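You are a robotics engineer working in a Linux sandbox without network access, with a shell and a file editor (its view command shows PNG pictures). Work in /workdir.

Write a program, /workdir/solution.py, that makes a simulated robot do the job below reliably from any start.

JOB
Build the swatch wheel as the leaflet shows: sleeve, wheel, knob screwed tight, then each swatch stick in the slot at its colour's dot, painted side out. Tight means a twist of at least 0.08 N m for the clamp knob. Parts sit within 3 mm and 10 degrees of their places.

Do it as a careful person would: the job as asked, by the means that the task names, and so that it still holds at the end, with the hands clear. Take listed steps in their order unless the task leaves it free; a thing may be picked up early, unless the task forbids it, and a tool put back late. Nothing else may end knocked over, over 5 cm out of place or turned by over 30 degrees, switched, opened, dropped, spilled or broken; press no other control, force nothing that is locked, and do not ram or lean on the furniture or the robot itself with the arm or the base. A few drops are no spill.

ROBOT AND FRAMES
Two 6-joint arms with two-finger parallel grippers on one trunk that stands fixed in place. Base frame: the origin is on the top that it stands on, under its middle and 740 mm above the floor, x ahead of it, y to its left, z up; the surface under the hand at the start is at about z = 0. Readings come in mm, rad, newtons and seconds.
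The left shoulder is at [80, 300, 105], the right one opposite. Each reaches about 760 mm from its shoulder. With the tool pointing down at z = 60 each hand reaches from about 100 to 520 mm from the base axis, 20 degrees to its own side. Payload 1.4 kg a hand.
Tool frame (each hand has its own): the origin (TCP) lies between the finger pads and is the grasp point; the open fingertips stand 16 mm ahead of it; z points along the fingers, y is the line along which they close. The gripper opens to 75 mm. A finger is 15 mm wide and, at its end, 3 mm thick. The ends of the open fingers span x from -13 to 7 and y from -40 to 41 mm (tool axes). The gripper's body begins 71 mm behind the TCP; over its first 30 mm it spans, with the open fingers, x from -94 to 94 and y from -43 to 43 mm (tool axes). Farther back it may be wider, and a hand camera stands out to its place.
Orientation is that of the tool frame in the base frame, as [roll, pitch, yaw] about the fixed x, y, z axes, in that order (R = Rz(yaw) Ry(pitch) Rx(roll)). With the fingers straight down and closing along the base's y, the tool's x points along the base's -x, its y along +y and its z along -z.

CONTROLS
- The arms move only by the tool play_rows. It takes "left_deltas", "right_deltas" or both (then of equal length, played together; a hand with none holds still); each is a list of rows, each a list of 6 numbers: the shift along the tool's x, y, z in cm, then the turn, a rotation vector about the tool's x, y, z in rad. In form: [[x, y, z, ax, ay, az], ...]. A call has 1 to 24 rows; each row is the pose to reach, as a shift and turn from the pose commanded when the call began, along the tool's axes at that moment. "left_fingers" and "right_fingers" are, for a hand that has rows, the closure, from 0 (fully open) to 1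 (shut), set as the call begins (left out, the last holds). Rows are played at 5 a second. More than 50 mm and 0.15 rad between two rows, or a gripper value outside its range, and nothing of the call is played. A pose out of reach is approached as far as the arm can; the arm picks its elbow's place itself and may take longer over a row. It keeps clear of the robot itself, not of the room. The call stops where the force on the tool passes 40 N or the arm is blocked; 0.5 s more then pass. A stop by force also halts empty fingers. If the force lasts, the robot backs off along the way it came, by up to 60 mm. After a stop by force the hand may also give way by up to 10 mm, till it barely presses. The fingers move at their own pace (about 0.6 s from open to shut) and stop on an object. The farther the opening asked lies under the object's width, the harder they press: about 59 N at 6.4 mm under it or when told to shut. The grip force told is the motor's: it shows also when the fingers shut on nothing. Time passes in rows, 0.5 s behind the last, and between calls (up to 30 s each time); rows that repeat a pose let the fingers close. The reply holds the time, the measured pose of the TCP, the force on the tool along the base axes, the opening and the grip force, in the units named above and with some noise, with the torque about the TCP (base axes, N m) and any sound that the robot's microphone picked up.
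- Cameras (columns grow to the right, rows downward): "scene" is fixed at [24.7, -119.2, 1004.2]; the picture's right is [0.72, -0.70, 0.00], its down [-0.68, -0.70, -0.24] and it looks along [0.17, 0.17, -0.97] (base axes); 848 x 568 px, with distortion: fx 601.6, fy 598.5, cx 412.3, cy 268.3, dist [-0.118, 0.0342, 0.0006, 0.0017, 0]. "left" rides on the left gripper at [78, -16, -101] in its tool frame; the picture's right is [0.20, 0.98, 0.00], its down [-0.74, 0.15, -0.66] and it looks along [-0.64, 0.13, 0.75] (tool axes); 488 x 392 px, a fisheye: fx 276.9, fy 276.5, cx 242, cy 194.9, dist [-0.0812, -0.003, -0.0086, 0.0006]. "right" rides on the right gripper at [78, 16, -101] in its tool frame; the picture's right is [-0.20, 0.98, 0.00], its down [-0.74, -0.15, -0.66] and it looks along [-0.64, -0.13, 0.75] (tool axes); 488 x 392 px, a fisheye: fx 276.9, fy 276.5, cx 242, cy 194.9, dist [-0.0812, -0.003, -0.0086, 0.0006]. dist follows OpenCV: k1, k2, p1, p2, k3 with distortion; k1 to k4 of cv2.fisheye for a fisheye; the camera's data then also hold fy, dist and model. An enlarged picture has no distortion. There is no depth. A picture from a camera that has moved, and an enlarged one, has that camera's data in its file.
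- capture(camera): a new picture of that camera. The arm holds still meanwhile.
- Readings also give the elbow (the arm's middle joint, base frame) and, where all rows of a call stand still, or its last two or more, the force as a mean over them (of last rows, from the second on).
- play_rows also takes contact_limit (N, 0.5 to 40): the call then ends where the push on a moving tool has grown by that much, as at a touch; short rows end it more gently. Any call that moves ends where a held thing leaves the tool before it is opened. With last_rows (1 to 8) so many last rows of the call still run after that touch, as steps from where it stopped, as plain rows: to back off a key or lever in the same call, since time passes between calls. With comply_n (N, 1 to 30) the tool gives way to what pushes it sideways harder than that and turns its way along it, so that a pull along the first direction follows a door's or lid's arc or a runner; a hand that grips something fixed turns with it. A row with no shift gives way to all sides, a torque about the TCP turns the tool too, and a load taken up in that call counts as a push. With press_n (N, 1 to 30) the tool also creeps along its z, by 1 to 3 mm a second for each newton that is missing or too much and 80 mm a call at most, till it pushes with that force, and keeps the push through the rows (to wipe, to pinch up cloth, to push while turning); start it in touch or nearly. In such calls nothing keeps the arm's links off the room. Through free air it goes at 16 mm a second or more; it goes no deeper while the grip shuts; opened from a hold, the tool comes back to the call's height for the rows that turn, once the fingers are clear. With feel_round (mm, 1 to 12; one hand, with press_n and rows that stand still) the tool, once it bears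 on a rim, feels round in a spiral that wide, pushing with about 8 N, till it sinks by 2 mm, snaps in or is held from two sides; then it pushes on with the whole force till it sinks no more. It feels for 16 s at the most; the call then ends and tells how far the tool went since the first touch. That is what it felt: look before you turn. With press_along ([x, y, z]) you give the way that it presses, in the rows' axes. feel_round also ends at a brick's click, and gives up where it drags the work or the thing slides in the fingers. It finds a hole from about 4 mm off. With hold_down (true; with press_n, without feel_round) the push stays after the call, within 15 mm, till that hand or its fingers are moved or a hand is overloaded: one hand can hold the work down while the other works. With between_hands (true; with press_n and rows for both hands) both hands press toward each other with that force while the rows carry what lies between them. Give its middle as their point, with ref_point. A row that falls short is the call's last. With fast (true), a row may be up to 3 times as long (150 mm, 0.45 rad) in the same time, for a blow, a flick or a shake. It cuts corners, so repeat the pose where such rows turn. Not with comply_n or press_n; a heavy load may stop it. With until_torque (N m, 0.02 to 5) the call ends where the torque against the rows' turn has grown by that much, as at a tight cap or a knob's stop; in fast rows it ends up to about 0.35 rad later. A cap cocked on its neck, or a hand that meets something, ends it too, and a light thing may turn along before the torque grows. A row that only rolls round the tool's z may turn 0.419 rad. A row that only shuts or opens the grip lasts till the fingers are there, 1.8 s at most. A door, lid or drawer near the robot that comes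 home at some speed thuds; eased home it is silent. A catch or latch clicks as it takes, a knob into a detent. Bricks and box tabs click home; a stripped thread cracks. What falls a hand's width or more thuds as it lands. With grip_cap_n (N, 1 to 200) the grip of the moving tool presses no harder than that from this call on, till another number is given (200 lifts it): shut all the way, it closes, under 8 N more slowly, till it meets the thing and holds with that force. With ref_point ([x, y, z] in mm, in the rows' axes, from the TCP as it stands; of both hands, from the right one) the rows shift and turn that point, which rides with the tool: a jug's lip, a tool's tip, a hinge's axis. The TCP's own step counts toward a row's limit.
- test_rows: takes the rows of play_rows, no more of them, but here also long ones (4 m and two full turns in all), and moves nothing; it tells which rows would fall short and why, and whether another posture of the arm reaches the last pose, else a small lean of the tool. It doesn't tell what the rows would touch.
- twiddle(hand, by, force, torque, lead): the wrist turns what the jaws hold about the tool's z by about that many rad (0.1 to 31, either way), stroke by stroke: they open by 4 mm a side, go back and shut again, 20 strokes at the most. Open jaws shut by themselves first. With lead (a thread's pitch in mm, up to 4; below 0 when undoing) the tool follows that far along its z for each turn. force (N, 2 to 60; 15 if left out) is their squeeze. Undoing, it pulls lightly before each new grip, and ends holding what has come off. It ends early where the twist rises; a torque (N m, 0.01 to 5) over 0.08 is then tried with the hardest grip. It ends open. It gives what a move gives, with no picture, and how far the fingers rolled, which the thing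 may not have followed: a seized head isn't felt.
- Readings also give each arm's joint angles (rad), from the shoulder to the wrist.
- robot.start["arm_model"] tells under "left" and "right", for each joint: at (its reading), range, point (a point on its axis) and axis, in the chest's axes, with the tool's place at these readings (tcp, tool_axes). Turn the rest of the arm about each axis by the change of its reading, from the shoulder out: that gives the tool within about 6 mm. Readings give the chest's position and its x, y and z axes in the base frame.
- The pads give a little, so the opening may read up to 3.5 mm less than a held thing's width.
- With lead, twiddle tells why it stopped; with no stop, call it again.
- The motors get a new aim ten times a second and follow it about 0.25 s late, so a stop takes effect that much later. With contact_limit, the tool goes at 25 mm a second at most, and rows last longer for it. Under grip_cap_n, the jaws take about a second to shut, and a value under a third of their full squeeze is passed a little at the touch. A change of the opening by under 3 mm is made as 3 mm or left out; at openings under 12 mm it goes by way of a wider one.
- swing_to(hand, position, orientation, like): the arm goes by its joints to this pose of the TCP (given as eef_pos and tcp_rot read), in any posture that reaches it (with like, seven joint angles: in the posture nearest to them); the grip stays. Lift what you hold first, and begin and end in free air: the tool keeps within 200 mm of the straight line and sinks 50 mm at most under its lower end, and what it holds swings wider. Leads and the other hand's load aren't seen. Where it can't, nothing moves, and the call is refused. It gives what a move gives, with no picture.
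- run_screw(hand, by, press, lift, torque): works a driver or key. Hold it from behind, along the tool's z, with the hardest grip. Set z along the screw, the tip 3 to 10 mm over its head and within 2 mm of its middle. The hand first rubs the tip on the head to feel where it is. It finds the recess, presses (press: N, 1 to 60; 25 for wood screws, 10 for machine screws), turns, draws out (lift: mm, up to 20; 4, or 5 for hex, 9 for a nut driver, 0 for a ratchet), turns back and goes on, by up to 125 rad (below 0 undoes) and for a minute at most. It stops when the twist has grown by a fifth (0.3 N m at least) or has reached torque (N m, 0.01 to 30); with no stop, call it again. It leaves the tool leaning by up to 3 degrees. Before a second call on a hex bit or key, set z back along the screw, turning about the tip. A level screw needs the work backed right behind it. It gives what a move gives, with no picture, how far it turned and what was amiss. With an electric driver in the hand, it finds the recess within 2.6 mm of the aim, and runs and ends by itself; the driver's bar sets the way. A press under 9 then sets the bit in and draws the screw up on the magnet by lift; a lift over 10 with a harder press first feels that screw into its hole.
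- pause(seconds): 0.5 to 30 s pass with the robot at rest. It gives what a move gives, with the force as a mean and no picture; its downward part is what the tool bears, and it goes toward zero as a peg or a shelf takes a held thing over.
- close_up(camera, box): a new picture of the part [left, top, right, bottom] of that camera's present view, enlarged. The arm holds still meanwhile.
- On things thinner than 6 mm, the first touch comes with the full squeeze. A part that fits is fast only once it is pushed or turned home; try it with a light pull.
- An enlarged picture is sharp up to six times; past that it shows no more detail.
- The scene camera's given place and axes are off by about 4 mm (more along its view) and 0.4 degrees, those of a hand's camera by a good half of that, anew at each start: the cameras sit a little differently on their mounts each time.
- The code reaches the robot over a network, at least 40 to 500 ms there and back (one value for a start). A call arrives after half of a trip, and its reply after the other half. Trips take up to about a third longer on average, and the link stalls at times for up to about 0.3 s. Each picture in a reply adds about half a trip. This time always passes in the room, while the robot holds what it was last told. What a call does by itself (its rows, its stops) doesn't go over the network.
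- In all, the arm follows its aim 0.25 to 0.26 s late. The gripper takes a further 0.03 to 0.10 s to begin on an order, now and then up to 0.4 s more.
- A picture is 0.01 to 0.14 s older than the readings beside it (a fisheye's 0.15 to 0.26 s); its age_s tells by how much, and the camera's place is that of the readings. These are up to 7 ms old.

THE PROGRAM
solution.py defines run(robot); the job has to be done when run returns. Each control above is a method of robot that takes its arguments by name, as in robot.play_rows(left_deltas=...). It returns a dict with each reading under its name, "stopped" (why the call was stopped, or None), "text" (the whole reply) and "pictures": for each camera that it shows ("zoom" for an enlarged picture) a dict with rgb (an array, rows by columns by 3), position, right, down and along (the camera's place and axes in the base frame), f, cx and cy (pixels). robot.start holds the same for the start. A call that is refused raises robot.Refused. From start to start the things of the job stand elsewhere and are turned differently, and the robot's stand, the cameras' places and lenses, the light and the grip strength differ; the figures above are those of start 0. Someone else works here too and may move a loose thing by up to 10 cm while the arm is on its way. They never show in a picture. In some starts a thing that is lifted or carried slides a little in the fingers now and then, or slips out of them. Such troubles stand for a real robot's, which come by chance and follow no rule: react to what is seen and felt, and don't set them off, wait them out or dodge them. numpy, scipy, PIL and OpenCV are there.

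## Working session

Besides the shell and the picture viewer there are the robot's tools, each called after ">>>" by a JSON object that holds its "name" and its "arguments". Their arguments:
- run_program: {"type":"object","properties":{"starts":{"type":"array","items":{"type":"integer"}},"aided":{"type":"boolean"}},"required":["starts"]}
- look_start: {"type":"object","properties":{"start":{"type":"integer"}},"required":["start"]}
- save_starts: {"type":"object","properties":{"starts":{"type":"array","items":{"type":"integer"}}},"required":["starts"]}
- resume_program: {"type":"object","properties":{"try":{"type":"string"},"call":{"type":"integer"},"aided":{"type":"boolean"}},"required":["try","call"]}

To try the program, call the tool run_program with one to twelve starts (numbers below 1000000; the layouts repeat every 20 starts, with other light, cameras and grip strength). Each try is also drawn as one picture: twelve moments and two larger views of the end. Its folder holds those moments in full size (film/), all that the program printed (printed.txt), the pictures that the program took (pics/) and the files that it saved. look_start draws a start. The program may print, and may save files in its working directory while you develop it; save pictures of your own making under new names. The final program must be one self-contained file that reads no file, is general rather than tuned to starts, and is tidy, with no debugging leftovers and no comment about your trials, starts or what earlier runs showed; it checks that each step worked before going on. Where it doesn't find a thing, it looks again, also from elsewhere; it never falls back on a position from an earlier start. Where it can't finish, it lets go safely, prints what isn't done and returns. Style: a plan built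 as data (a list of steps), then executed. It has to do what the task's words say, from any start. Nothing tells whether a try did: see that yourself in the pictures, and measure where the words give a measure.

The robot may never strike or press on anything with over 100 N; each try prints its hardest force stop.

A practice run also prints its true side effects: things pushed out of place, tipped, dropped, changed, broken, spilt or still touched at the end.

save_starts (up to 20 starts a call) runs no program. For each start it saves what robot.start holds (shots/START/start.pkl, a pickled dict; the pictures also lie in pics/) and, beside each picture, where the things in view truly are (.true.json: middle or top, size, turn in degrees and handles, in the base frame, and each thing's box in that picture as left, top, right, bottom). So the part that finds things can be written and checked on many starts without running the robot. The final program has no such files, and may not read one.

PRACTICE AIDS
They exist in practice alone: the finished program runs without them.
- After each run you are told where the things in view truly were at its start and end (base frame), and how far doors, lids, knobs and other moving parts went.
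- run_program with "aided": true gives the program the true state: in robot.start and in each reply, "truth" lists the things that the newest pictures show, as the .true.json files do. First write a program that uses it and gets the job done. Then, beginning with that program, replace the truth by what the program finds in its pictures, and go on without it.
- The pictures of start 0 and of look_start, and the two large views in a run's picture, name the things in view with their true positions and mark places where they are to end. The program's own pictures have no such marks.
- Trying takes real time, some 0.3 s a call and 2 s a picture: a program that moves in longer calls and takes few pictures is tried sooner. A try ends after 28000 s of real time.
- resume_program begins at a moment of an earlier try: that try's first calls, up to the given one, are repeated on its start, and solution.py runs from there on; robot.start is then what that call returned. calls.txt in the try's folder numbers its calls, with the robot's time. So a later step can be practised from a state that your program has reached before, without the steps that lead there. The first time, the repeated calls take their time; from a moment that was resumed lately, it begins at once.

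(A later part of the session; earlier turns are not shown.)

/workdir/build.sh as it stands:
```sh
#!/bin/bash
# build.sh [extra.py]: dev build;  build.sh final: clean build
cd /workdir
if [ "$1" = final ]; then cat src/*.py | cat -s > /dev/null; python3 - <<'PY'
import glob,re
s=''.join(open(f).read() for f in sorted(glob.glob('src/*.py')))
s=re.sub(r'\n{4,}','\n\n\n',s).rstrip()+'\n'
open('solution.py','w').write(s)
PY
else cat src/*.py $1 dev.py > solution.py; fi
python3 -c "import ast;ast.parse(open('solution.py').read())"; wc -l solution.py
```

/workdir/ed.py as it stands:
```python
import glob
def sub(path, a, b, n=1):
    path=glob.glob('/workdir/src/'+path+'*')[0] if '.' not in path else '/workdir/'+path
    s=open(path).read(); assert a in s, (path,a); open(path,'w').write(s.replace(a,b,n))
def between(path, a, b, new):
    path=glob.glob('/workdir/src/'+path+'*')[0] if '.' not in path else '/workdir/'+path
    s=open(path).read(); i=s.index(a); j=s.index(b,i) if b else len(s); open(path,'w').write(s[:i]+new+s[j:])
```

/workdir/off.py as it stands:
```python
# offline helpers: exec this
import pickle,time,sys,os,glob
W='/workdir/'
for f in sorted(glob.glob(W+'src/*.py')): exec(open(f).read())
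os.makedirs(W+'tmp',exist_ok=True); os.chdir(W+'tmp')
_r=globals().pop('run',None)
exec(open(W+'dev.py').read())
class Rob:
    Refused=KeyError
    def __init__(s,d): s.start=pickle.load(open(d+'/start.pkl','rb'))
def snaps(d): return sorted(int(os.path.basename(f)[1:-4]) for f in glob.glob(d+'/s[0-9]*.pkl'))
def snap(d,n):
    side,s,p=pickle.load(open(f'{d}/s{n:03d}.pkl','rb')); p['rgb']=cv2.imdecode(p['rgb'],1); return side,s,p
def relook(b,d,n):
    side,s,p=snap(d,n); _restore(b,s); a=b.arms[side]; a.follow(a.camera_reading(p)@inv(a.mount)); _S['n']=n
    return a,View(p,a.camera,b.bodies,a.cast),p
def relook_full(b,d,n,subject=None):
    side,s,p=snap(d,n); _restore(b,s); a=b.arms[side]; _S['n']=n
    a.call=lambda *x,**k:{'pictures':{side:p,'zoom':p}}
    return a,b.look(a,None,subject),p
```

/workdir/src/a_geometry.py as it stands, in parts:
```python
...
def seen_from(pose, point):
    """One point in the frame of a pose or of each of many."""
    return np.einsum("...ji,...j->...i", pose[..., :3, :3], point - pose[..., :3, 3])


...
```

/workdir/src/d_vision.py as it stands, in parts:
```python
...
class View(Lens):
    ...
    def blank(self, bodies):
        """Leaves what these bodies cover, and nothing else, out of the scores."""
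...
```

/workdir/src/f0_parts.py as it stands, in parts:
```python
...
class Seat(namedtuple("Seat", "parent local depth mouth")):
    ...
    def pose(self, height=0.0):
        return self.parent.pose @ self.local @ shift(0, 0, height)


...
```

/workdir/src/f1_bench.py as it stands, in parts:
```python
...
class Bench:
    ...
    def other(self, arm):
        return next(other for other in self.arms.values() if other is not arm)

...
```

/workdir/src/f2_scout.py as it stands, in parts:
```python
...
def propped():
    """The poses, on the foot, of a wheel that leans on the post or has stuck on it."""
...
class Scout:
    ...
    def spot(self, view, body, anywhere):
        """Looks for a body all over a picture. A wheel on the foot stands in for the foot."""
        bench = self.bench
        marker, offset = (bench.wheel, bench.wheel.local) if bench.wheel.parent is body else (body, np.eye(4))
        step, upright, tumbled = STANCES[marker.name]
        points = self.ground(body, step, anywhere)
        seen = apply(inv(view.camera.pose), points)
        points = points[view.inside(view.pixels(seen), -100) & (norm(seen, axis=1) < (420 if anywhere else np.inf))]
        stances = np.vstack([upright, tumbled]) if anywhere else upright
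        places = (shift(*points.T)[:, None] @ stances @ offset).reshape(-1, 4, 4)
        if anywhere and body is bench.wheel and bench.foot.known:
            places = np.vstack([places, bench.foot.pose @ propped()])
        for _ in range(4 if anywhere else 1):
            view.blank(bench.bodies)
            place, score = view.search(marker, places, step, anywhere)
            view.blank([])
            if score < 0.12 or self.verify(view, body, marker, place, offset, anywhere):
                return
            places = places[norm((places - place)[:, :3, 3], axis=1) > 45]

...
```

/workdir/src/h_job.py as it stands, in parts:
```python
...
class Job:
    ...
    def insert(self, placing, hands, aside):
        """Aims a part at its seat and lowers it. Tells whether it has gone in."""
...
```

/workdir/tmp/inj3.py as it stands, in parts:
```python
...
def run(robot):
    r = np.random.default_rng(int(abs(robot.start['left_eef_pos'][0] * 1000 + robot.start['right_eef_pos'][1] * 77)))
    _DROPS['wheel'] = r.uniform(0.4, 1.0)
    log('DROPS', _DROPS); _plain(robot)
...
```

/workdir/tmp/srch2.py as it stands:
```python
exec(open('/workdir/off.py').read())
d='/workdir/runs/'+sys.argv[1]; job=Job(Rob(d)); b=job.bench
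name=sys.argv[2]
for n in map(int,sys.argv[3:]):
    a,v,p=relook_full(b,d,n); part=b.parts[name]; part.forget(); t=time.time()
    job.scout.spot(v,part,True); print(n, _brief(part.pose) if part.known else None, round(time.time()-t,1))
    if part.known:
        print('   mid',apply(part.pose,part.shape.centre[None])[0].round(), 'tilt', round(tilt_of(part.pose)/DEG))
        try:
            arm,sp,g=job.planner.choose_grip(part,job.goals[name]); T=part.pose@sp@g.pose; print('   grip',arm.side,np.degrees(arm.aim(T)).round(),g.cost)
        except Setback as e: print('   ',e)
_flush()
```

```bash
cd /workdir && cat > tmp/e6.py <<'E'
import sys; sys.path.insert(0,'/workdir')
from ed import *
sub('f2', "view.blank(bench.bodies)", "view.blank([other for other in bench.bodies if not {other, other.parent} & view.missed])")
E
python3 tmp/e6.py; python3 tmp/srch2.py 023_start106 wheel 64 66 69; grep "search\|wheel n" tmp/log.txt | grep -v " 120 " | cut -c1-100; python3 tmp/srch2.py 023_start107 wheel 58 60 63;  grep "search\|wheel n" tmp/log.txt | grep -v " 120 " | cut -c1-100
```

```text
64 None 7.5
66 None 8.6
69 [308.5 55.3 75.8 56.8 -17.4 155.4] 2.1
   mid [317.  67.  85.] tilt 58
   grip left [-20.  26.  79.  88.  32. -77.] 0.1024
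 64       search wheel 134388 score 0.23 [362.9 44.9 53.0 25.0 26.9 36.4] 1.5s
 64    FAIL wheel n329 s0.29 x1 [-1.6 -24.5 6.8 -5.5 5.4 2.1]
 64       search wheel 125676 score 0.23 [319.5 34.7 77.1 35.1 57.7 70.1] 1.4s
 64    FAIL wheel n106 s0.47 x1 [-1.3 8.6 0.5 -1.1 -0.8 5.4]
 64       search wheel 114048 score 0.21 [354.8 -2.4 53.0 -0.1 36.1 -9.7] 1.5s
 64    FAIL wheel n96 s0.34 x0 [-1.7 -0.7 0.2 1.2 0.5 -2.0]
 64       search wheel 109980 score 0.17 [304.5 -29.0 60.4 24.9 36.2 -51.4] 1.6s
 64    FAIL wheel n120 s0.19 x0 [13.9 5.9 4.7 -3.2 -0.9 1.8]
 66       search wheel 154800 score 0.24 [312.8 38.0 80.7 26.6 68.7 8.6] 1.6s
 66    FAIL wheel n108 s0.31 x0 [1.2 1.2 -1.7 0.6 1.9 1.2]
 66       search wheel 138816 score 0.23 [333.9 -18.8 60.4 17.6 39.9 -3.3] 1.6s
 66    FAIL wheel n113 s0.31 x2 [2.4 -13.1 3.3 10.2 -3.4 5.5]
 66       search wheel 131904 score 0.20 [354.3 23.2 60.3 35.6 -25.9 101.8] 1.8s
 66    FAIL wheel n118 s0.32 x0 [-10.2 9.7 -1.2 -1.3 -1.2 4.8]
 66       search wheel 127584 score 0.19 [286.4 -1.1 72.5 37.4 46.6 -53.1] 1.7s
 66    FAIL wheel n106 s0.40 x0 [-0.6 0.1 1.8 2.1 -2.6 2.2]
 69       search wheel 150840 score 0.30 [313.6 58.6 72.4 55.5 -16.7 151.5] 1.5s
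 69    ok wheel n119 s0.82 x0 [0.1 0.0 -0.0 -0.0 0.0 0.0]
58 None 7.4
60 [310.0 82.1 65.5 -47.5 0.4 4.5] 1.8
   mid [309.  95.  77.] tilt 48
   grip left [-16. -16. 137.  11.  40. -19.] 0.1024
63 None 5.9
 58       search wheel 132912 score 0.25 [374.4 19.3 60.4 9.1 42.3 -6.9] 1.8s
 58    FAIL wheel n102 s0.31 x0 [-4.8 14.1 -7.5 3.3 1.9 -6.9]
 58       search wheel 122256 score 0.22 [346.8 53.3 72.5 -0.2 57.1 -0.5] 1.7s
 58    FAIL wheel n126 s0.34 x3 [-8.3 1.6 -0.3 -2.5 -0.8 -7.2]
 58       search wheel 113976 score 0.21 [318.0 75.0 21.6 0.0 0.0 10.0] 1.2s
 58    FAIL wheel n255 s0.33 x4 [10.0 -5.4 -9.1 -2.8 -6.9 1.7]
 58       search wheel 105912 score 0.22 [312.6 -42.3 53.3 29.0 22.3 -14.6] 1.2s
 58    FAIL wheel n95 s0.27 x0 [-6.5 1.2 -0.8 0.5 -1.3 -1.9]
 60       search wheel 150948 score 0.36 [309.2 78.7 66.9 -49.7 7.7 -3.9] 1.3s
 60    ok wheel n295 s0.98 x0 [0.0 -0.0 -0.0 -0.0 -0.1 0.0]
 63       search wheel 150552 score 0.29 [300.3 63.7 72.6 -14.9 55.8 71.7] 1.2s
 63    FAIL wheel n121 s0.49 x1 [-5.3 -0.9 -0.8 -0.7 -0.1 -1.7]
 63       search wheel 136728 score 0.24 [344.3 71.8 66.9 -30.8 41.7 37.6] 1.1s
 63    FAIL wheel n122 s0.45 x1 [-10.0 6.0 -1.2 -0.3 -0.6 0.8]
 63       search wheel 130356 score 0.21 [382.8 42.0 53.0 14.0 33.7 53.8] 1.1s
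 63    FAIL wheel n118 s0.24 x1 [1.4 -4.8 0.2 -5.3 6.0 -2.9]
 63       search wheel 125100 score 0.19 [332.6 23.5 80.9 65.7 37.6 24.3] 1.2s
 63    FAIL wheel n293 s0.13 x2 [5.4 13.5 -2.4 10.3 -10.9 -1.0]
```

```bash
cd /workdir && cat > tmp/e7.py <<'E'
import sys; sys.path.insert(0,'/workdir')
from ed import *
sub('f2', '''bench.foot.pose @ propped()])
''', '''bench.foot.pose @ propped()])
            places = places[seen_from(places, view.camera.pose[:3, 3])[:, 2] > 60]  # with the dots in sight
''')
E
python3 tmp/e7.py; python3 tmp/srch2.py 023_start106 wheel 64 66 69 $(awk '/DROP wheel/{f=1} f&&/PIC/{print $1}' runs/023_start106/log.txt | sed -n '4,7p'); grep "search\|wheel n" tmp/log.txt | grep -v " 120 " | cut -c1-100 | sed -n '9,16p'; python3 tmp/srch2.py 023_start107 wheel 58 60 63 $(awk '/DROP wheel/{f=1} f&&/PIC/{print $1}' runs/023_start107/log.txt | sed -n '4,7p')
```

```text
64 None 3.9
66 [309.8 56.6 75.6 -45.9 41.0 -3.2] 1.8
   mid [318.  68.  85.] tilt 58
   grip left [-17.  24.  86.  71.  62.  20.] 0.0256
69 None 1.4
72 None 4.9
75 None 1.7
78 [308.1 56.1 75.6 -46.0 40.9 -3.5] 3.9
   mid [317.  68.  85.] tilt 58
   grip left [-17.  24.  87.  71.  61.  20.] 0.0256
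81 None 1.5
 72       search wheel 137916 score 0.13 [325.6 56.6 72.4 56.7 -8.4 165.8] 1.4s
 72    FAIL wheel n120 s0.47 x2 [2.5 1.4 -9.5 5.7 -5.9 -2.9]
 72       search wheel 133668 score 0.11 [374.2 42.6 27.5 -0.1 15.0 -9.7] 1.4s
 75       search wheel 133560 score 0.09 [259.3 90.3 60.3 31.0 31.4 -170.7] 1.6s
 78       search wheel 142920 score 0.13 [357.4 31.8 60.3 42.7 -6.7 117.7] 1.5s
 78    FAIL wheel n111 s0.24 x3 [-1.0 -9.3 2.6 -8.3 -4.5 9.5]
 78       search wheel 138348 score 0.12 [302.2 58.0 77.1 35.2 -57.7 -179.4] 1.6s
 78    ok wheel n307 s0.96 x2 [2.0 -1.4 3.6 -3.5 -12.8 -0.8]
58 [307.3 83.3 63.7 -47.3 0.4 4.4] 3.5
   mid [306.  96.  75.] tilt 47
   grip left [-16. -17. 138.  11.  40. -19.] 0.1024
60 [310.0 82.1 65.5 -47.5 0.4 4.5] 1.8
   mid [309.  95.  77.] tilt 48
   grip left [-16. -16. 137.  11.  40. -19.] 0.1024
63 None 7.1
66 [310.8 79.3 63.2 -47.9 0.2 4.3] 1.9
   mid [310.  92.  75.] tilt 48
   grip left [-17. -16. 137.  10.  40. -19.] 0.1024
69 None 8.0
72 [307.7 81.7 65.2 -47.1 0.3 4.0] 2.1
   mid [307.  94.  77.] tilt 47
   grip left [-16. -17. 137.  13.  40. -18.] 0.1024
75 None 1.5
```

```bash
cd /workdir && sed -i 's/r.uniform(0.4, 1.0)/r.uniform(0.66, 0.9)/' tmp/inj3.py && ./build.sh tmp/inj3.py && grep "MOVED" runs/023_start107/log.txt | head -5
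```

```text
2116 solution.py
```

>>> {"name": "run_program", "arguments": {"starts": [102,104,106,107,108,109], "aided": true}}

```text
start 102: the program ran to its end; ended at 173 s after 95 calls; force stops 0; side effects: none; picture: runs/024_start102/film.png
truly, at the start (base frame, mm): spacer sleeve middle [410.0, -119.0, 33.0], turned 124.0 degrees; slotted wheel middle [365.0, 235.0, 25.0], turned -70.0 degrees; orange swatch stick middle [227.0, -160.0, 45.0], turned -90.0 degrees; yellow swatch stick middle [227.0, 288.0, 45.0], turned -90.0 degrees; green swatch stick middle [227.0, -228.0, 45.0], turned -90.0 degrees; teal swatch stick middle [227.0, 220.0, 45.0], turned -90.0 degrees; blue swatch stick middle [227.0, -92.0, 45.0], turned -90.0 degrees; purple swatch stick middle [227.0, -262.0, 45.0], turned -90.0 degrees; pink swatch stick middle [227.0, 322.0, 45.0], turned -90.0 degrees; brown swatch stick middle [227.0, -194.0, 45.0], turned -90.0 degrees; black swatch stick middle [227.0, 254.0, 45.0], turned -90.0 degrees; white swatch stick middle [227.0, -126.0, 45.0], turned -90.0 degrees; grey swatch stick middle [227.0, 186.0, 45.0], turned -90.0 degrees; clamp knob middle [345.0, -246.0, 17.0], turned -97.0 degrees; swatch wheel leaflet middle [607.0, 88.0, 133.0], turned -86.0 degrees; green parts board middle [330.0, 30.0, 10.0], turned -90.0 degrees
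truly, at the end (base frame, mm): spacer sleeve middle [295.0, 30.0, 47.0], turned 125.0 degrees; slotted wheel middle [295.0, 30.0, 89.0], turned -90.0 degrees; red swatch stick middle [227.0, 152.0, 45.0], turned -90.0 degrees; orange swatch stick middle [227.0, -160.0, 45.0], turned -90.0 degrees; yellow swatch stick middle [227.0, 288.0, 45.0], turned -90.0 degrees; green swatch stick middle [227.0, -228.0, 45.0], turned -90.0 degrees; teal swatch stick middle [227.0, 220.0, 45.0], turned -90.0 degrees; blue swatch stick middle [227.0, -92.0, 45.0], turned -90.0 degrees; purple swatch stick middle [227.0, -262.0, 45.0], turned -90.0 degrees; pink swatch stick middle [227.0, 322.0, 45.0], turned -90.0 degrees; brown swatch stick middle [227.0, -194.0, 45.0], turned -90.0 degrees; black swatch stick middle [227.0, 254.0, 45.0], turned -90.0 degrees; white swatch stick middle [227.0, -126.0, 45.0], turned -90.0 degrees; grey swatch stick middle [227.0, 186.0, 45.0], turned -90.0 degrees; clamp knob middle [345.0, -246.0, 17.0], turned -97.0 degrees; swatch wheel foot middle [295.0, 30.0, 63.0], turned -90.0 degrees
fit wheel: a held thing has left the tool
The swatch wheel is built.

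start 104: the program ran to its end; ended at 158 s after 87 calls; force stops 0; side effects: none; picture: runs/024_start104/film.png
truly, at the start (base frame, mm): spacer sleeve middle [381.0, -112.0, 33.0], turned -77.0 degrees; slotted wheel middle [353.0, 234.0, 25.0], turned -44.0 degrees; red swatch stick middle [227.0, 152.0, 45.0], turned -90.0 degrees; orange swatch stick middle [227.0, -160.0, 45.0], turned -90.0 degrees; yellow swatch stick middle [227.0, 288.0, 45.0], turned -90.0 degrees; green swatch stick middle [227.0, -228.0, 45.0], turned -90.0 degrees; teal swatch stick middle [227.0, 220.0, 45.0], turned -90.0 degrees; blue swatch stick middle [227.0, -92.0, 45.0], turned -90.0 degrees; purple swatch stick middle [227.0, -262.0, 45.0], turned -90.0 degrees; pink swatch stick middle [227.0, 322.0, 45.0], turned -90.0 degrees; brown swatch stick middle [227.0, -194.0, 45.0], turned -90.0 degrees; black swatch stick middle [227.0, 254.0, 45.0], turned -90.0 degrees; white swatch stick middle [227.0, -126.0, 45.0], turned -90.0 degrees; grey swatch stick middle [227.0, 186.0, 45.0], turned -90.0 degrees; clamp knob middle [337.0, -215.0, 17.0], turned 99.0 degrees; swatch wheel leaflet middle [587.0, 69.0, 133.0], turned -87.0 degrees
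truly, at the end (base frame, mm): spacer sleeve middle [295.0, 30.0, 47.0], turned -82.0 degrees; slotted wheel middle [295.0, 30.0, 89.0], turned -90.0 degrees; red swatch stick middle [227.0, 152.0, 45.0], turned -90.0 degrees; orange swatch stick middle [227.0, -160.0, 45.0], turned -90.0 degrees; yellow swatch stick middle [227.0, 288.0, 45.0], turned -90.0 degrees; green swatch stick middle [227.0, -228.0, 45.0], turned -90.0 degrees; teal swatch stick middle [227.0, 220.0, 45.0], turned -90.0 degrees; blue swatch stick middle [227.0, -92.0, 45.0], turned -90.0 degrees; purple swatch stick middle [227.0, -262.0, 45.0], turned -90.0 degrees; pink swatch stick middle [227.0, 322.0, 45.0], turned -90.0 degrees; brown swatch stick middle [227.0, -194.0, 45.0], turned -90.0 degrees; black swatch stick middle [227.0, 254.0, 45.0], turned -90.0 degrees; white swatch stick middle [227.0, -126.0, 45.0], turned -90.0 degrees; grey swatch stick middle [227.0, 186.0, 45.0], turned -90.0 degrees; clamp knob middle [337.0, -215.0, 17.0], turned 99.0 degrees; swatch wheel foot middle [295.0, 30.0, 63.0], turned -90.0 degrees
fit wheel: a held thing has left the tool
The swatch wheel is built.

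start 106: the program ran to its end; ended at 1174 s after 736 calls; force stops 0; side effects: none; picture: runs/024_start106/film.png
truly, at the start (base frame, mm): spacer sleeve middle [385.0, -152.0, 33.0], turned 178.0 degrees; slotted wheel middle [375.0, 255.0, 25.0], turned 7.0 degrees; red swatch stick middle [227.0, 152.0, 45.0], turned -90.0 degrees; orange swatch stick middle [227.0, -160.0, 45.0], turned -90.0 degrees; yellow swatch stick middle [227.0, 288.0, 45.0], turned -90.0 degrees; green swatch stick middle [227.0, -228.0, 45.0], turned -90.0 degrees; teal swatch stick middle [227.0, 220.0, 45.0], turned -90.0 degrees; purple swatch stick middle [227.0, -262.0, 45.0], turned -90.0 degrees; pink swatch stick middle [227.0, 322.0, 45.0], turned -90.0 degrees; brown swatch stick middle [227.0, -194.0, 45.0], turned -90.0 degrees; black swatch stick middle [227.0, 254.0, 45.0], turned -90.0 degrees; white swatch stick middle [227.0, -126.0, 45.0], turned -90.0 degrees; grey swatch stick middle [227.0, 186.0, 45.0], turned -90.0 degrees; clamp knob middle [360.0, -205.0, 17.0], turned -90.0 degrees; green parts board middle [330.0, 30.0, 10.0], turned -90.0 degrees; swatch wheel foot middle [295.0, 30.0, 63.0], turned -90.0 degrees
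truly, at the end (base frame, mm): spacer sleeve middle [298.0, 24.0, 47.0], turned 164.0 degrees; slotted wheel middle [351.0, 208.0, 25.0], turned 120.0 degrees; red swatch stick middle [229.0, 150.0, 45.0], turned -90.0 degrees; orange swatch stick middle [229.0, -162.0, 45.0], turned -90.0 degrees; yellow swatch stick middle [229.0, 286.0, 45.0], turned -90.0 degrees; green swatch stick middle [229.0, -230.0, 45.0], turned -90.0 degrees; teal swatch stick middle [229.0, 218.0, 45.0], turned -90.0 degrees; blue swatch stick middle [229.0, -94.0, 45.0], turned -90.0 degrees; purple swatch stick middle [229.0, -264.0, 45.0], turned -90.0 degrees; pink swatch stick middle [229.0, 320.0, 45.0], turned -90.0 degrees; brown swatch stick middle [229.0, -196.0, 45.0], turned -90.0 degrees; black swatch stick middle [229.0, 252.0, 45.0], turned -90.0 degrees; white swatch stick middle [229.0, -128.0, 45.0], turned -90.0 degrees; grey swatch stick middle [229.0, 184.0, 45.0], turned -90.0 degrees; clamp knob middle [361.0, -207.0, 17.0], turned -90.0 degrees; swatch wheel foot middle [298.0, 24.0, 63.0], turned -90.0 degrees
fit wheel: a held thing has left the tool
fit wheel: the wheel does not go in
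fit wheel: the wheel does not go in
fit wheel: the wheel does not go in
fit wheel: the wheel does not go in
fit wheel: the wheel does not go in
fit wheel: the wheel does not go in
fit wheel: the wheel does not go in
Not done: wheel.

start 107: the program ran to its end; ended at 380 s after 161 calls; force stops 0; side effects: none; picture: runs/024_start107/film.png
truly, at the start (base frame, mm): spacer sleeve middle [425.0, -112.0, 33.0], turned 130.0 degrees; slotted wheel middle [365.0, 235.0, 25.0], turned -70.0 degrees; red swatch stick middle [227.0, 152.0, 45.0], turned -90.0 degrees; orange swatch stick middle [227.0, -160.0, 45.0], turned -90.0 degrees; yellow swatch stick middle [227.0, 288.0, 45.0], turned -90.0 degrees; green swatch stick middle [227.0, -228.0, 45.0], turned -90.0 degrees; teal swatch stick middle [227.0, 220.0, 45.0], turned -90.0 degrees; blue swatch stick middle [227.0, -92.0, 45.0], turned -90.0 degrees; purple swatch stick middle [227.0, -262.0, 45.0], turned -90.0 degrees; pink swatch stick middle [227.0, 322.0, 45.0], turned -90.0 degrees; brown swatch stick middle [227.0, -194.0, 45.0], turned -90.0 degrees; black swatch stick middle [227.0, 254.0, 45.0], turned -90.0 degrees; white swatch stick middle [227.0, -126.0, 45.0], turned -90.0 degrees; grey swatch stick middle [227.0, 186.0, 45.0], turned -90.0 degrees; clamp knob middle [360.0, -205.0, 17.0], turned -90.0 degrees; green parts board middle [330.0, 30.0, 10.0], turned -90.0 degrees
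truly, at the end (base frame, mm): spacer sleeve middle [295.0, 29.0, 47.0], turned 180.0 degrees; slotted wheel middle [333.0, 36.0, 85.0], turned -83.0 degrees; red swatch stick middle [227.0, 152.0, 45.0], turned -90.0 degrees; orange swatch stick middle [227.0, -160.0, 45.0], turned -90.0 degrees; yellow swatch stick middle [227.0, 288.0, 45.0], turned -90.0 degrees; green swatch stick middle [227.0, -228.0, 45.0], turned -90.0 degrees; teal swatch stick middle [227.0, 220.0, 45.0], turned -90.0 degrees; blue swatch stick middle [227.0, -92.0, 45.0], turned -90.0 degrees; purple swatch stick middle [227.0, -262.0, 45.0], turned -90.0 degrees; pink swatch stick middle [227.0, 322.0, 45.0], turned -90.0 degrees; brown swatch stick middle [227.0, -194.0, 45.0], turned -90.0 degrees; black swatch stick middle [227.0, 254.0, 45.0], turned -90.0 degrees; white swatch stick middle [227.0, -126.0, 45.0], turned -90.0 degrees; grey swatch stick middle [227.0, 186.0, 45.0], turned -90.0 degrees; clamp knob middle [360.0, -205.0, 17.0], turned -90.0 degrees; swatch wheel foot middle [295.0, 30.0, 63.0], turned -90.0 degrees
fit sleeve: the right arm: stopped in row 9 (right hand): the held thing left the tool; the commanded pose is now the measured one
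fit wheel: a held thing has left the tool
fit wheel: the wheel is not to be seen
fit wheel: the wheel is not to be seen
fit wheel: the wheel is not to be seen
fit wheel: the wheel is not to be seen
fit wheel: no grip on the wheel leads to its place
fit wheel: no grip on the wheel leads to its place
fit wheel: no grip on the wheel leads to its place
Not done: wheel.

start 108: the program ran to its end; ended at 117 s after 58 calls; force stops 0; side effects: none; picture: runs/024_start108/film.png
truly, at the start (base frame, mm): spacer sleeve middle [435.0, -156.0, 33.0], turned -20.0 degrees; slotted wheel middle [348.0, 253.0, 25.0], turned 108.0 degrees; red swatch stick middle [227.0, 152.0, 45.0], turned -90.0 degrees; orange swatch stick middle [227.0, -160.0, 45.0], turned -90.0 degrees; yellow swatch stick middle [227.0, 288.0, 45.0], turned -90.0 degrees; green swatch stick middle [227.0, -228.0, 45.0], turned -90.0 degrees; teal swatch stick middle [227.0, 220.0, 45.0], turned -90.0 degrees; purple swatch stick middle [227.0, -262.0, 45.0], turned -90.0 degrees; pink swatch stick middle [227.0, 322.0, 45.0], turned -90.0 degrees; brown swatch stick middle [227.0, -194.0, 45.0], turned -90.0 degrees; black swatch stick middle [227.0, 254.0, 45.0], turned -90.0 degrees; white swatch stick middle [227.0, -126.0, 45.0], turned -90.0 degrees; grey swatch stick middle [227.0, 186.0, 45.0], turned -90.0 degrees; clamp knob middle [360.0, -205.0, 17.0], turned -90.0 degrees; swatch wheel leaflet middle [579.0, 155.0, 133.0], turned -88.0 degrees; green parts board middle [330.0, 30.0, 10.0], turned -90.0 degrees
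truly, at the end (base frame, mm): spacer sleeve middle [295.0, 30.0, 47.0], turned 25.0 degrees; slotted wheel middle [357.0, 39.0, 76.0], turned -69.0 degrees; red swatch stick middle [227.0, 152.0, 45.0], turned -90.0 degrees; orange swatch stick middle [227.0, -160.0, 45.0], turned -90.0 degrees; yellow swatch stick middle [227.0, 288.0, 45.0], turned -90.0 degrees; green swatch stick middle [227.0, -228.0, 45.0], turned -90.0 degrees; teal swatch stick middle [227.0, 220.0, 45.0], turned -90.0 degrees; blue swatch stick middle [227.0, -92.0, 45.0], turned -90.0 degrees; purple swatch stick middle [227.0, -262.0, 45.0], turned -90.0 degrees; pink swatch stick middle [227.0, 322.0, 45.0], turned -90.0 degrees; brown swatch stick middle [227.0, -194.0, 45.0], turned -90.0 degrees; black swatch stick middle [227.0, 254.0, 45.0], turned -90.0 degrees; white swatch stick middle [227.0, -126.0, 45.0], turned -90.0 degrees; grey swatch stick middle [227.0, 186.0, 45.0], turned -90.0 degrees; clamp knob middle [360.0, -205.0, 17.0], turned -90.0 degrees; swatch wheel foot middle [295.0, 30.0, 63.0], turned -90.0 degrees
fit wheel: a held thing has left the tool
  r = _umath_linalg.det(a, signature=signature)
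fit wheel: SVD did not converge
fit wheel: SVD did not converge
fit wheel: SVD did not converge
fit wheel: SVD did not converge
fit wheel: SVD did not converge
fit wheel: SVD did not converge
fit wheel: SVD did not converge
CRASH numpy.linalg.LinAlgError: SVD did not converge

start 109: the program ran to its end; ended at 105 s after 63 calls; force stops 0; side effects: none; picture: runs/024_start109/film.png
truly, at the start (base frame, mm): spacer sleeve middle [367.0, -176.0, 33.0], turned 177.0 degrees; slotted wheel middle [365.0, 235.0, 25.0], turned -70.0 degrees; red swatch stick middle [227.0, 152.0, 45.0], turned -90.0 degrees; orange swatch stick middle [227.0, -160.0, 45.0], turned -90.0 degrees; yellow swatch stick middle [227.0, 288.0, 45.0], turned -90.0 degrees; green swatch stick middle [227.0, -228.0, 45.0], turned -90.0 degrees; blue swatch stick middle [227.0, -92.0, 45.0], turned -90.0 degrees; purple swatch stick middle [227.0, -262.0, 45.0], turned -90.0 degrees; pink swatch stick middle [227.0, 322.0, 45.0], turned -90.0 degrees; brown swatch stick middle [227.0, -194.0, 45.0], turned -90.0 degrees; black swatch stick middle [227.0, 254.0, 45.0], turned -90.0 degrees; white swatch stick middle [227.0, -126.0, 45.0], turned -90.0 degrees; clamp knob middle [321.0, -226.0, 17.0], turned 82.0 degrees; green parts board middle [330.0, 30.0, 10.0], turned -90.0 degrees; swatch wheel foot middle [295.0, 30.0, 63.0], turned -90.0 degrees; swatch wheel leaflet middle [591.0, -30.0, 133.0], turned -93.0 degrees
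truly, at the end (base frame, mm): slotted wheel middle [295.0, 30.0, 89.0], turned -91.0 degrees; red swatch stick middle [227.0, 152.0, 45.0], turned -90.0 degrees; orange swatch stick middle [227.0, -160.0, 45.0], turned -90.0 degrees; yellow swatch stick middle [227.0, 288.0, 45.0], turned -90.0 degrees; green swatch stick middle [227.0, -228.0, 45.0], turned -90.0 degrees; teal swatch stick middle [227.0, 220.0, 45.0], turned -90.0 degrees; blue swatch stick middle [227.0, -92.0, 45.0], turned -90.0 degrees; purple swatch stick middle [227.0, -262.0, 45.0], turned -90.0 degrees; pink swatch stick middle [227.0, 322.0, 45.0], turned -90.0 degrees; brown swatch stick middle [227.0, -194.0, 45.0], turned -90.0 degrees; black swatch stick middle [227.0, 254.0, 45.0], turned -90.0 degrees; white swatch stick middle [227.0, -126.0, 45.0], turned -90.0 degrees; grey swatch stick middle [227.0, 186.0, 45.0], turned -90.0 degrees; clamp knob middle [321.0, -226.0, 17.0], turned 82.0 degrees; swatch wheel foot middle [295.0, 30.0, 63.0], turned -90.0 degrees; green parts board middle [330.0, 30.0, 10.0], turned -90.0 degrees
fit wheel: a held thing has left the tool
The swatch wheel is built.
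```

```bash
cd /workdir && ls runs | tail -12 && grep -n -A25 "CRASH" runs/024_start108/log.txt | tail -40; wc -l src/*.py
```

```text
023_start102
023_start103
023_start104
023_start105
023_start106
023_start107
024_start102
024_start104
024_start106
024_start107
024_start108
024_start109
  115 src/a_geometry.py
  172 src/b_shapes.py
  175 src/c_belief.py
  239 src/d_vision.py
  206 src/e_arm.py
   93 src/f0_parts.py
  209 src/f1_bench.py
  221 src/f2_scout.py
  125 src/g0_planner.py
  339 src/h_job.py
   27 src/i_plan.py
 1921 total
```

```bash
cd /workdir && cat src/e_arm.py
```

```text
# --------------------------------------------------------------------------------------------- arm

class Drag:
    """How far each motor rests behind its command: a bias from the load, plus friction either way."""

    FRICTION = np.array([5, 8, 9.5, 7, 6.5, 5.5]) * 1e-3
    PRIOR = np.diag([4e-3, 2e-3]) ** 2
    SCATTER = 2e-3

    def __init__(self):
        self.state, self.covariance = np.c_[np.zeros(6), self.FRICTION], np.tile(self.PRIOR, (6, 1, 1))
        self.bias, self.friction = self.state.T

    def fade(self, keep):
        self.covariance = keep ** 2 * self.covariance + (1 - keep ** 2) * self.PRIOR
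        self.friction += (1 - keep) * 0.3 * (self.FRICTION - self.friction)

    def learn(self, senses, gaps):
        """Takes in the gaps left by joints that have turned in these senses (1, -1, or 0 for none)."""
        slopes = np.c_[np.abs(senses), senses]
        shared = np.einsum("jab,jb->ja", self.covariance, slopes)
        gain = shared / ((slopes * shared).sum(1, keepdims=True) + self.SCATTER ** 2)
        self.state += gain * np.clip(gaps - (slopes * self.state).sum(1), -0.02, 0.02)[:, None]
        self.covariance -= gain[:, :, None] * shared[:, None]


class Arm:
    """One arm. Poses given to it are true ones; it makes up for its errors, friction and backlash."""

    SLACK = spread(0.7, 0.15)  # what the model of the joints leaves unexplained
    BACKLASH = np.array([3, 1, 0.9, 1.2, 3, 3]) * 1e-3  # how far each link trails its motor
    SUBSETS = np.stack(grid(*[(0, 1)] * 6), 1)
    RADII = np.array([125, 85, 85, 40, 45])
    FULL_WIDTH = 75.0

    def __init__(self, robot, belief, side, readings):
        self.robot, self.belief, self.side, self.readings = robot, belief, side, readings
        start, picture = robot.start, robot.start["pictures"][side]
        self.chain = Chain(belief, start["arm_model"][side], np.array(start["chest position"]))
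        self.tool = Node(belief, self.chain, np.eye(4), self.SLACK)
        self.mount = inv(self.tool_reading(start)) @ self.camera_reading(picture)
        self.camera = Node(belief, self.tool, self.mount, spread(2, 0.25))
        self.lens, self.cast = Lens(picture), np.ones(3)
        self.fingers = [Body(belief, "finger", finger_shape(s), self.tool) for s in (-1, 1)]
        self.palm = Body(belief, "palm", palm_shape(-np.sign(self.mount[1, 3])), self.tool, np.eye(4))
        self.drag, self.sent, self.held, self.opening = Drag(), None, None, self.FULL_WIDTH
        self.barred = []  # joint angles that it has lately failed to reach
        self.take_readings(start)

    def tool_reading(self, reply):
        return frame(reply[f"{self.side}_eef_pos"], Rotation.from_euler("xyz", reply[f"{self.side}_tcp_rot"]))

    @staticmethod
    def camera_reading(picture):
        axes = np.c_[picture["right"], picture["down"], picture["along"]]
        return frame(picture["position"], Rotation.from_matrix(axes))

    @property
    def angles(self):
        return self.chain.angles

    @property
    def width(self):
        return self.readings[f"{self.side}_width"]

    @property
    def bodies(self):
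        return [*self.fingers, self.palm] + ([self.held] if self.held else [])

    @property
    def origin(self):
        """The joint command that rows start from, as far as it is known."""
        return self.motors if self.sent is None else self.sent

    def follow(self, reading, commands=()):
        """Takes in a reading of the tool's pose, reached by these commands. The links trail the motors."""
        self.motors, angles = self.chain.inverse(inv(self.chain.root) @ reading), self.angles
        loose = self.drag.friction + self.BACKLASH + 3 * Drag.SCATTER
        for command in commands:
            angles = np.clip(angles, command - self.drag.bias - loose, command - self.drag.bias + loose)
        angles = np.clip(angles, self.motors - self.BACKLASH, self.motors + self.BACKLASH)
        keep = np.exp(-norm(angles - self.angles) / 0.4 - 0.01)
        self.tool.local = twist(keep * untwist(self.tool.local))
        self.belief.fade(self.tool, keep, self.SLACK * np.sqrt(1 - keep ** 2))
        self.drag.fade(keep)
        self.chain.angles = angles
        self.chain.nudge(0)

    def take_readings(self, reply, commands=()):
        self.follow(self.tool_reading(reply), commands)
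        self.readings.update(reply)
        for side, finger in zip((-1, 1), self.fingers):
            finger.attach(self.tool, shift(0, side * self.width / 2), spread((0.1, 0.3, 0.1), 0.02))

    def call(self, control, commands=(), **arguments):
        try:
            reply = getattr(self.robot, control)(**arguments)
        except self.robot.Refused as refusal:
            raise Setback(f"{control} was refused: {refusal}") from refusal
        if "clock" in reply:
            self.take_readings(reply, () if reply["stopped"] else commands)
        return reply

    def aim(self, tools):
        """The joint angles at which the tool truly has these poses."""
        angles = self.chain.inverse(inv(self.chain.parent.pose) @ tools @ inv(self.tool.local)) - self.chain.errors
        return angles - self.chain.sag(angles)

    def tools(self, angles):
        """The true poses of the tool at these joint angles."""
        return self.chain.parent.pose @ self.chain.forward(self.chain.bent(angles)) @ self.tool.local

    def spheres(self, angles):
        """The middles of the spheres round wrist and hand that the robot keeps from its other arm's."""
        links = self.chain.links(angles)
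        hand = apply(links[-1] @ self.chain.flange, np.array([(-44, 0, -80), (0, 0, 0), self.mount[:3, 3]]))
        points = np.concatenate([np.stack([links[3], links[4]], -3)[..., :3, 3], hand], -2)
        return apply(self.chain.root, points)

    def reluctance(self, angles):
        """A cost for joint angles near those that are barred."""
        return sum(8 * np.exp(-(norm(np.nan_to_num(angles) - bar, axis=-1) / 0.5) ** 2) for bar in self.barred)

    def within_limits(self, angles):
        return np.clip(angles, self.chain.limits[:, 0] + DEG, self.chain.limits[:, 1] - DEG)

    def play(self, commands, opening=None, **options):
        """Plays rows through these joint commands."""
        if opening is not None:
            self.opening = opening
        commands = np.vstack([self.origin, self.within_limits(commands)])
        counts = 1 + (row_lengths(self.chain.forward(commands)) / 1.08).astype(int)
        commands = np.vstack([np.linspace(a, b, n + 1)[1:] for a, b, n in zip(commands, commands[1:], counts)])
        for angles in np.array_split(commands, 1 + (len(commands) - 1) // 24):
            rows = untwist(inv(self.chain.forward(self.origin)) @ self.chain.forward(angles)) / (10, 10, 10, 1, 1, 1)
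            reply = self.call("play_rows", angles, **options, **{
                f"{self.side}_deltas": rows.tolist(), f"{self.side}_fingers": 1 - self.opening / self.FULL_WIDTH})
            if reply["stopped"] or "out of reach" in reply["text"]:
                self.sent = None
                self.barred += [] if reply["stopped"] else [commands[-1]]
                raise Stop(f"the {self.side} arm: {reply['stopped'] or 'a row fell short'}")
            if self.sent is not None:
                self.sent = angles[-1]

    def regain_command(self):
        """After a stop the commanded pose is not known; in free air a swing on the spot sets it anew."""
        if self.sent is None:
            angles = self.within_limits(self.motors)
            pose = self.chain.root @ self.chain.forward(angles)
            self.call("swing_to", hand=self.side, position=pose[:3, 3].tolist(),
                      like=list(self.readings[f"{self.side}_joint angles"]),
                      orientation=Rotation.from_matrix(pose[:3, :3]).as_euler("xyz").tolist())
            self.sent = angles

    def set_fingers(self, opening, rows=4, **options):
        """Opens or shuts the fingers with the arm's joints eased."""
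        here = self.motors if self.sent is None else self.angles + self.drag.bias
        self.play(np.tile(here, (rows, 1)), opening, **options)

    def steer(self, path, free, **options):
        """Takes the links through these angles. In free air it learns the drag on the joints."""
        path, before = self.within_limits(path), self.angles
        ahead = path[np.minimum(np.arange(len(path)) + 2, len(path) - 1)]
        meant = np.array(list(accumulate(np.diff(ahead, axis=0, prepend=[before]) / 0.001,
                                         lambda sense, step: np.clip(sense + step, -1, 1), initial=0))[1:])
        self.play(path + self.drag.bias + meant * (self.drag.friction + self.BACKLASH), **options)
        if free and self.sent is not None:
            moved = np.abs(self.angles - before) > 0.0007
            senses = np.where(moved, np.sign(self.angles - before), np.trunc(meant[-1]))
            self.drag.learn(senses, self.sent - self.motors + ~moved * senses * Drag.SCATTER)

    def glide(self, goal, step=5.0, free=True):
        """Moves straight to a pose, or as far toward it as the arm reaches, step mm a row."""
        way = untwist(inv(self.tool.pose) @ goal)
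        count = int(max(2, np.ceil(norm(way[:3]) / step), np.ceil(norm(way[3:]) / 0.05)))
        path = self.aim(self.tool.pose @ twist(way * np.linspace(0, 1, count + 1)[1:, None]))
        path = path[np.isfinite(path.sum(1).cumsum())]
        if len(path):
            self.steer(path, free)

    def trim(self, goal, point, tolerance):
        """Nears a pose with only those joints that gain more at a point of the tool than they scatter."""
        centre = shift(*apply(self.tool.pose, point[None])[0])
        scales = spread((1, 1, 2.5), (2, 2, 3))
        miss = untwist(inv(centre) @ goal @ inv(self.tool.pose) @ centre) / scales
        slopes = adjoint(inv(centre)) @ self.chain.columns() / scales[:, None] * self.SUBSETS[:, None]
        steps = (self.within_limits(self.angles + np.linalg.pinv(slopes) @ miss) - self.angles) * self.SUBSETS
        left = np.einsum("sij,sj->si", slopes, steps) - miss
        costs = (left ** 2).sum(1) + Drag.SCATTER ** 2 * (slopes ** 2).sum((1, 2))
        if costs[0] - costs.min() < tolerance ** 2:
            return False
        self.steer(self.angles + np.linspace(0, steps[np.argmin(costs)], 3)[1:], True)
        return True

    def settle(self, goal, point, tolerance, tries=5):
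        """Comes to a pose, judged at a point of the tool, until a further try promises too little."""
        if norm(untwist(inv(self.tool.pose) @ goal) / spread(5, 3)) > 1:
            self.glide(goal)
        for _ in range(tries):
            if not self.trim(goal, point, tolerance):
                break

    def nodded(self, angles, drop):
        """These angles with the shoulder alone turned so that the hand sinks by drop."""
        return angles + np.eye(6)[1] * drop / (norm(self.chain.forward(angles)[:2, 3]) - self.chain.offset)
```

```bash
cd /workdir && ls runs/024_start108 | head -30; grep -n -i -E "SVD|Traceback|Error" runs/024_start108/*.txt | head -20
```

```text
calls.txt
end.pkl
film
film.png
log.txt
moves.pkl
pics
printed.txt
s005.pkl
s007.pkl
s010.pkl
s012.pkl
s015.pkl
s018.pkl
s020.pkl
s022.pkl
s029.pkl
s030.pkl
s032.pkl
s033.pkl
s042.pkl
s043.pkl
s046.pkl
s049.pkl
solution.py
start.pkl
v005.jpg
v007.jpg
v010.jpg
v012.jpg
runs/024_start108/log.txt:128: 58 Traceback (most recent call last):
runs/024_start108/log.txt:157:    raise LinAlgError("SVD did not converge")
runs/024_start108/log.txt:158:numpy.linalg.LinAlgError: SVD did not converge
runs/024_start108/log.txt:161: 58 left errors [-0.1 -0.1 -0.6 -2.6 -0.3 -2.6] mount [1.4 -1.1 2.4 0.2 0.0 0.2] base [2.8 2.0 1.5 -0.3 -0.1 -0.2]
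runs/024_start108/log.txt:162: 58 right errors [0.3 0.3 -0.8 -4.2 1.1 1.8] mount [0.8 -0.9 2.6 -0.1 0.1 -0.0] base [-3.5 -5.2 1.9 -0.2 -0.8 0.3]
runs/024_start108/printed.txt:4:fit wheel: SVD did not converge
runs/024_start108/printed.txt:5:fit wheel: SVD did not converge
runs/024_start108/printed.txt:6:fit wheel: SVD did not converge
runs/024_start108/printed.txt:7:fit wheel: SVD did not converge
runs/024_start108/printed.txt:8:fit wheel: SVD did not converge
runs/024_start108/printed.txt:9:fit wheel: SVD did not converge
runs/024_start108/printed.txt:10:fit wheel: SVD did not converge
runs/024_start108/printed.txt:11:CRASH numpy.linalg.LinAlgError: SVD did not converge
```

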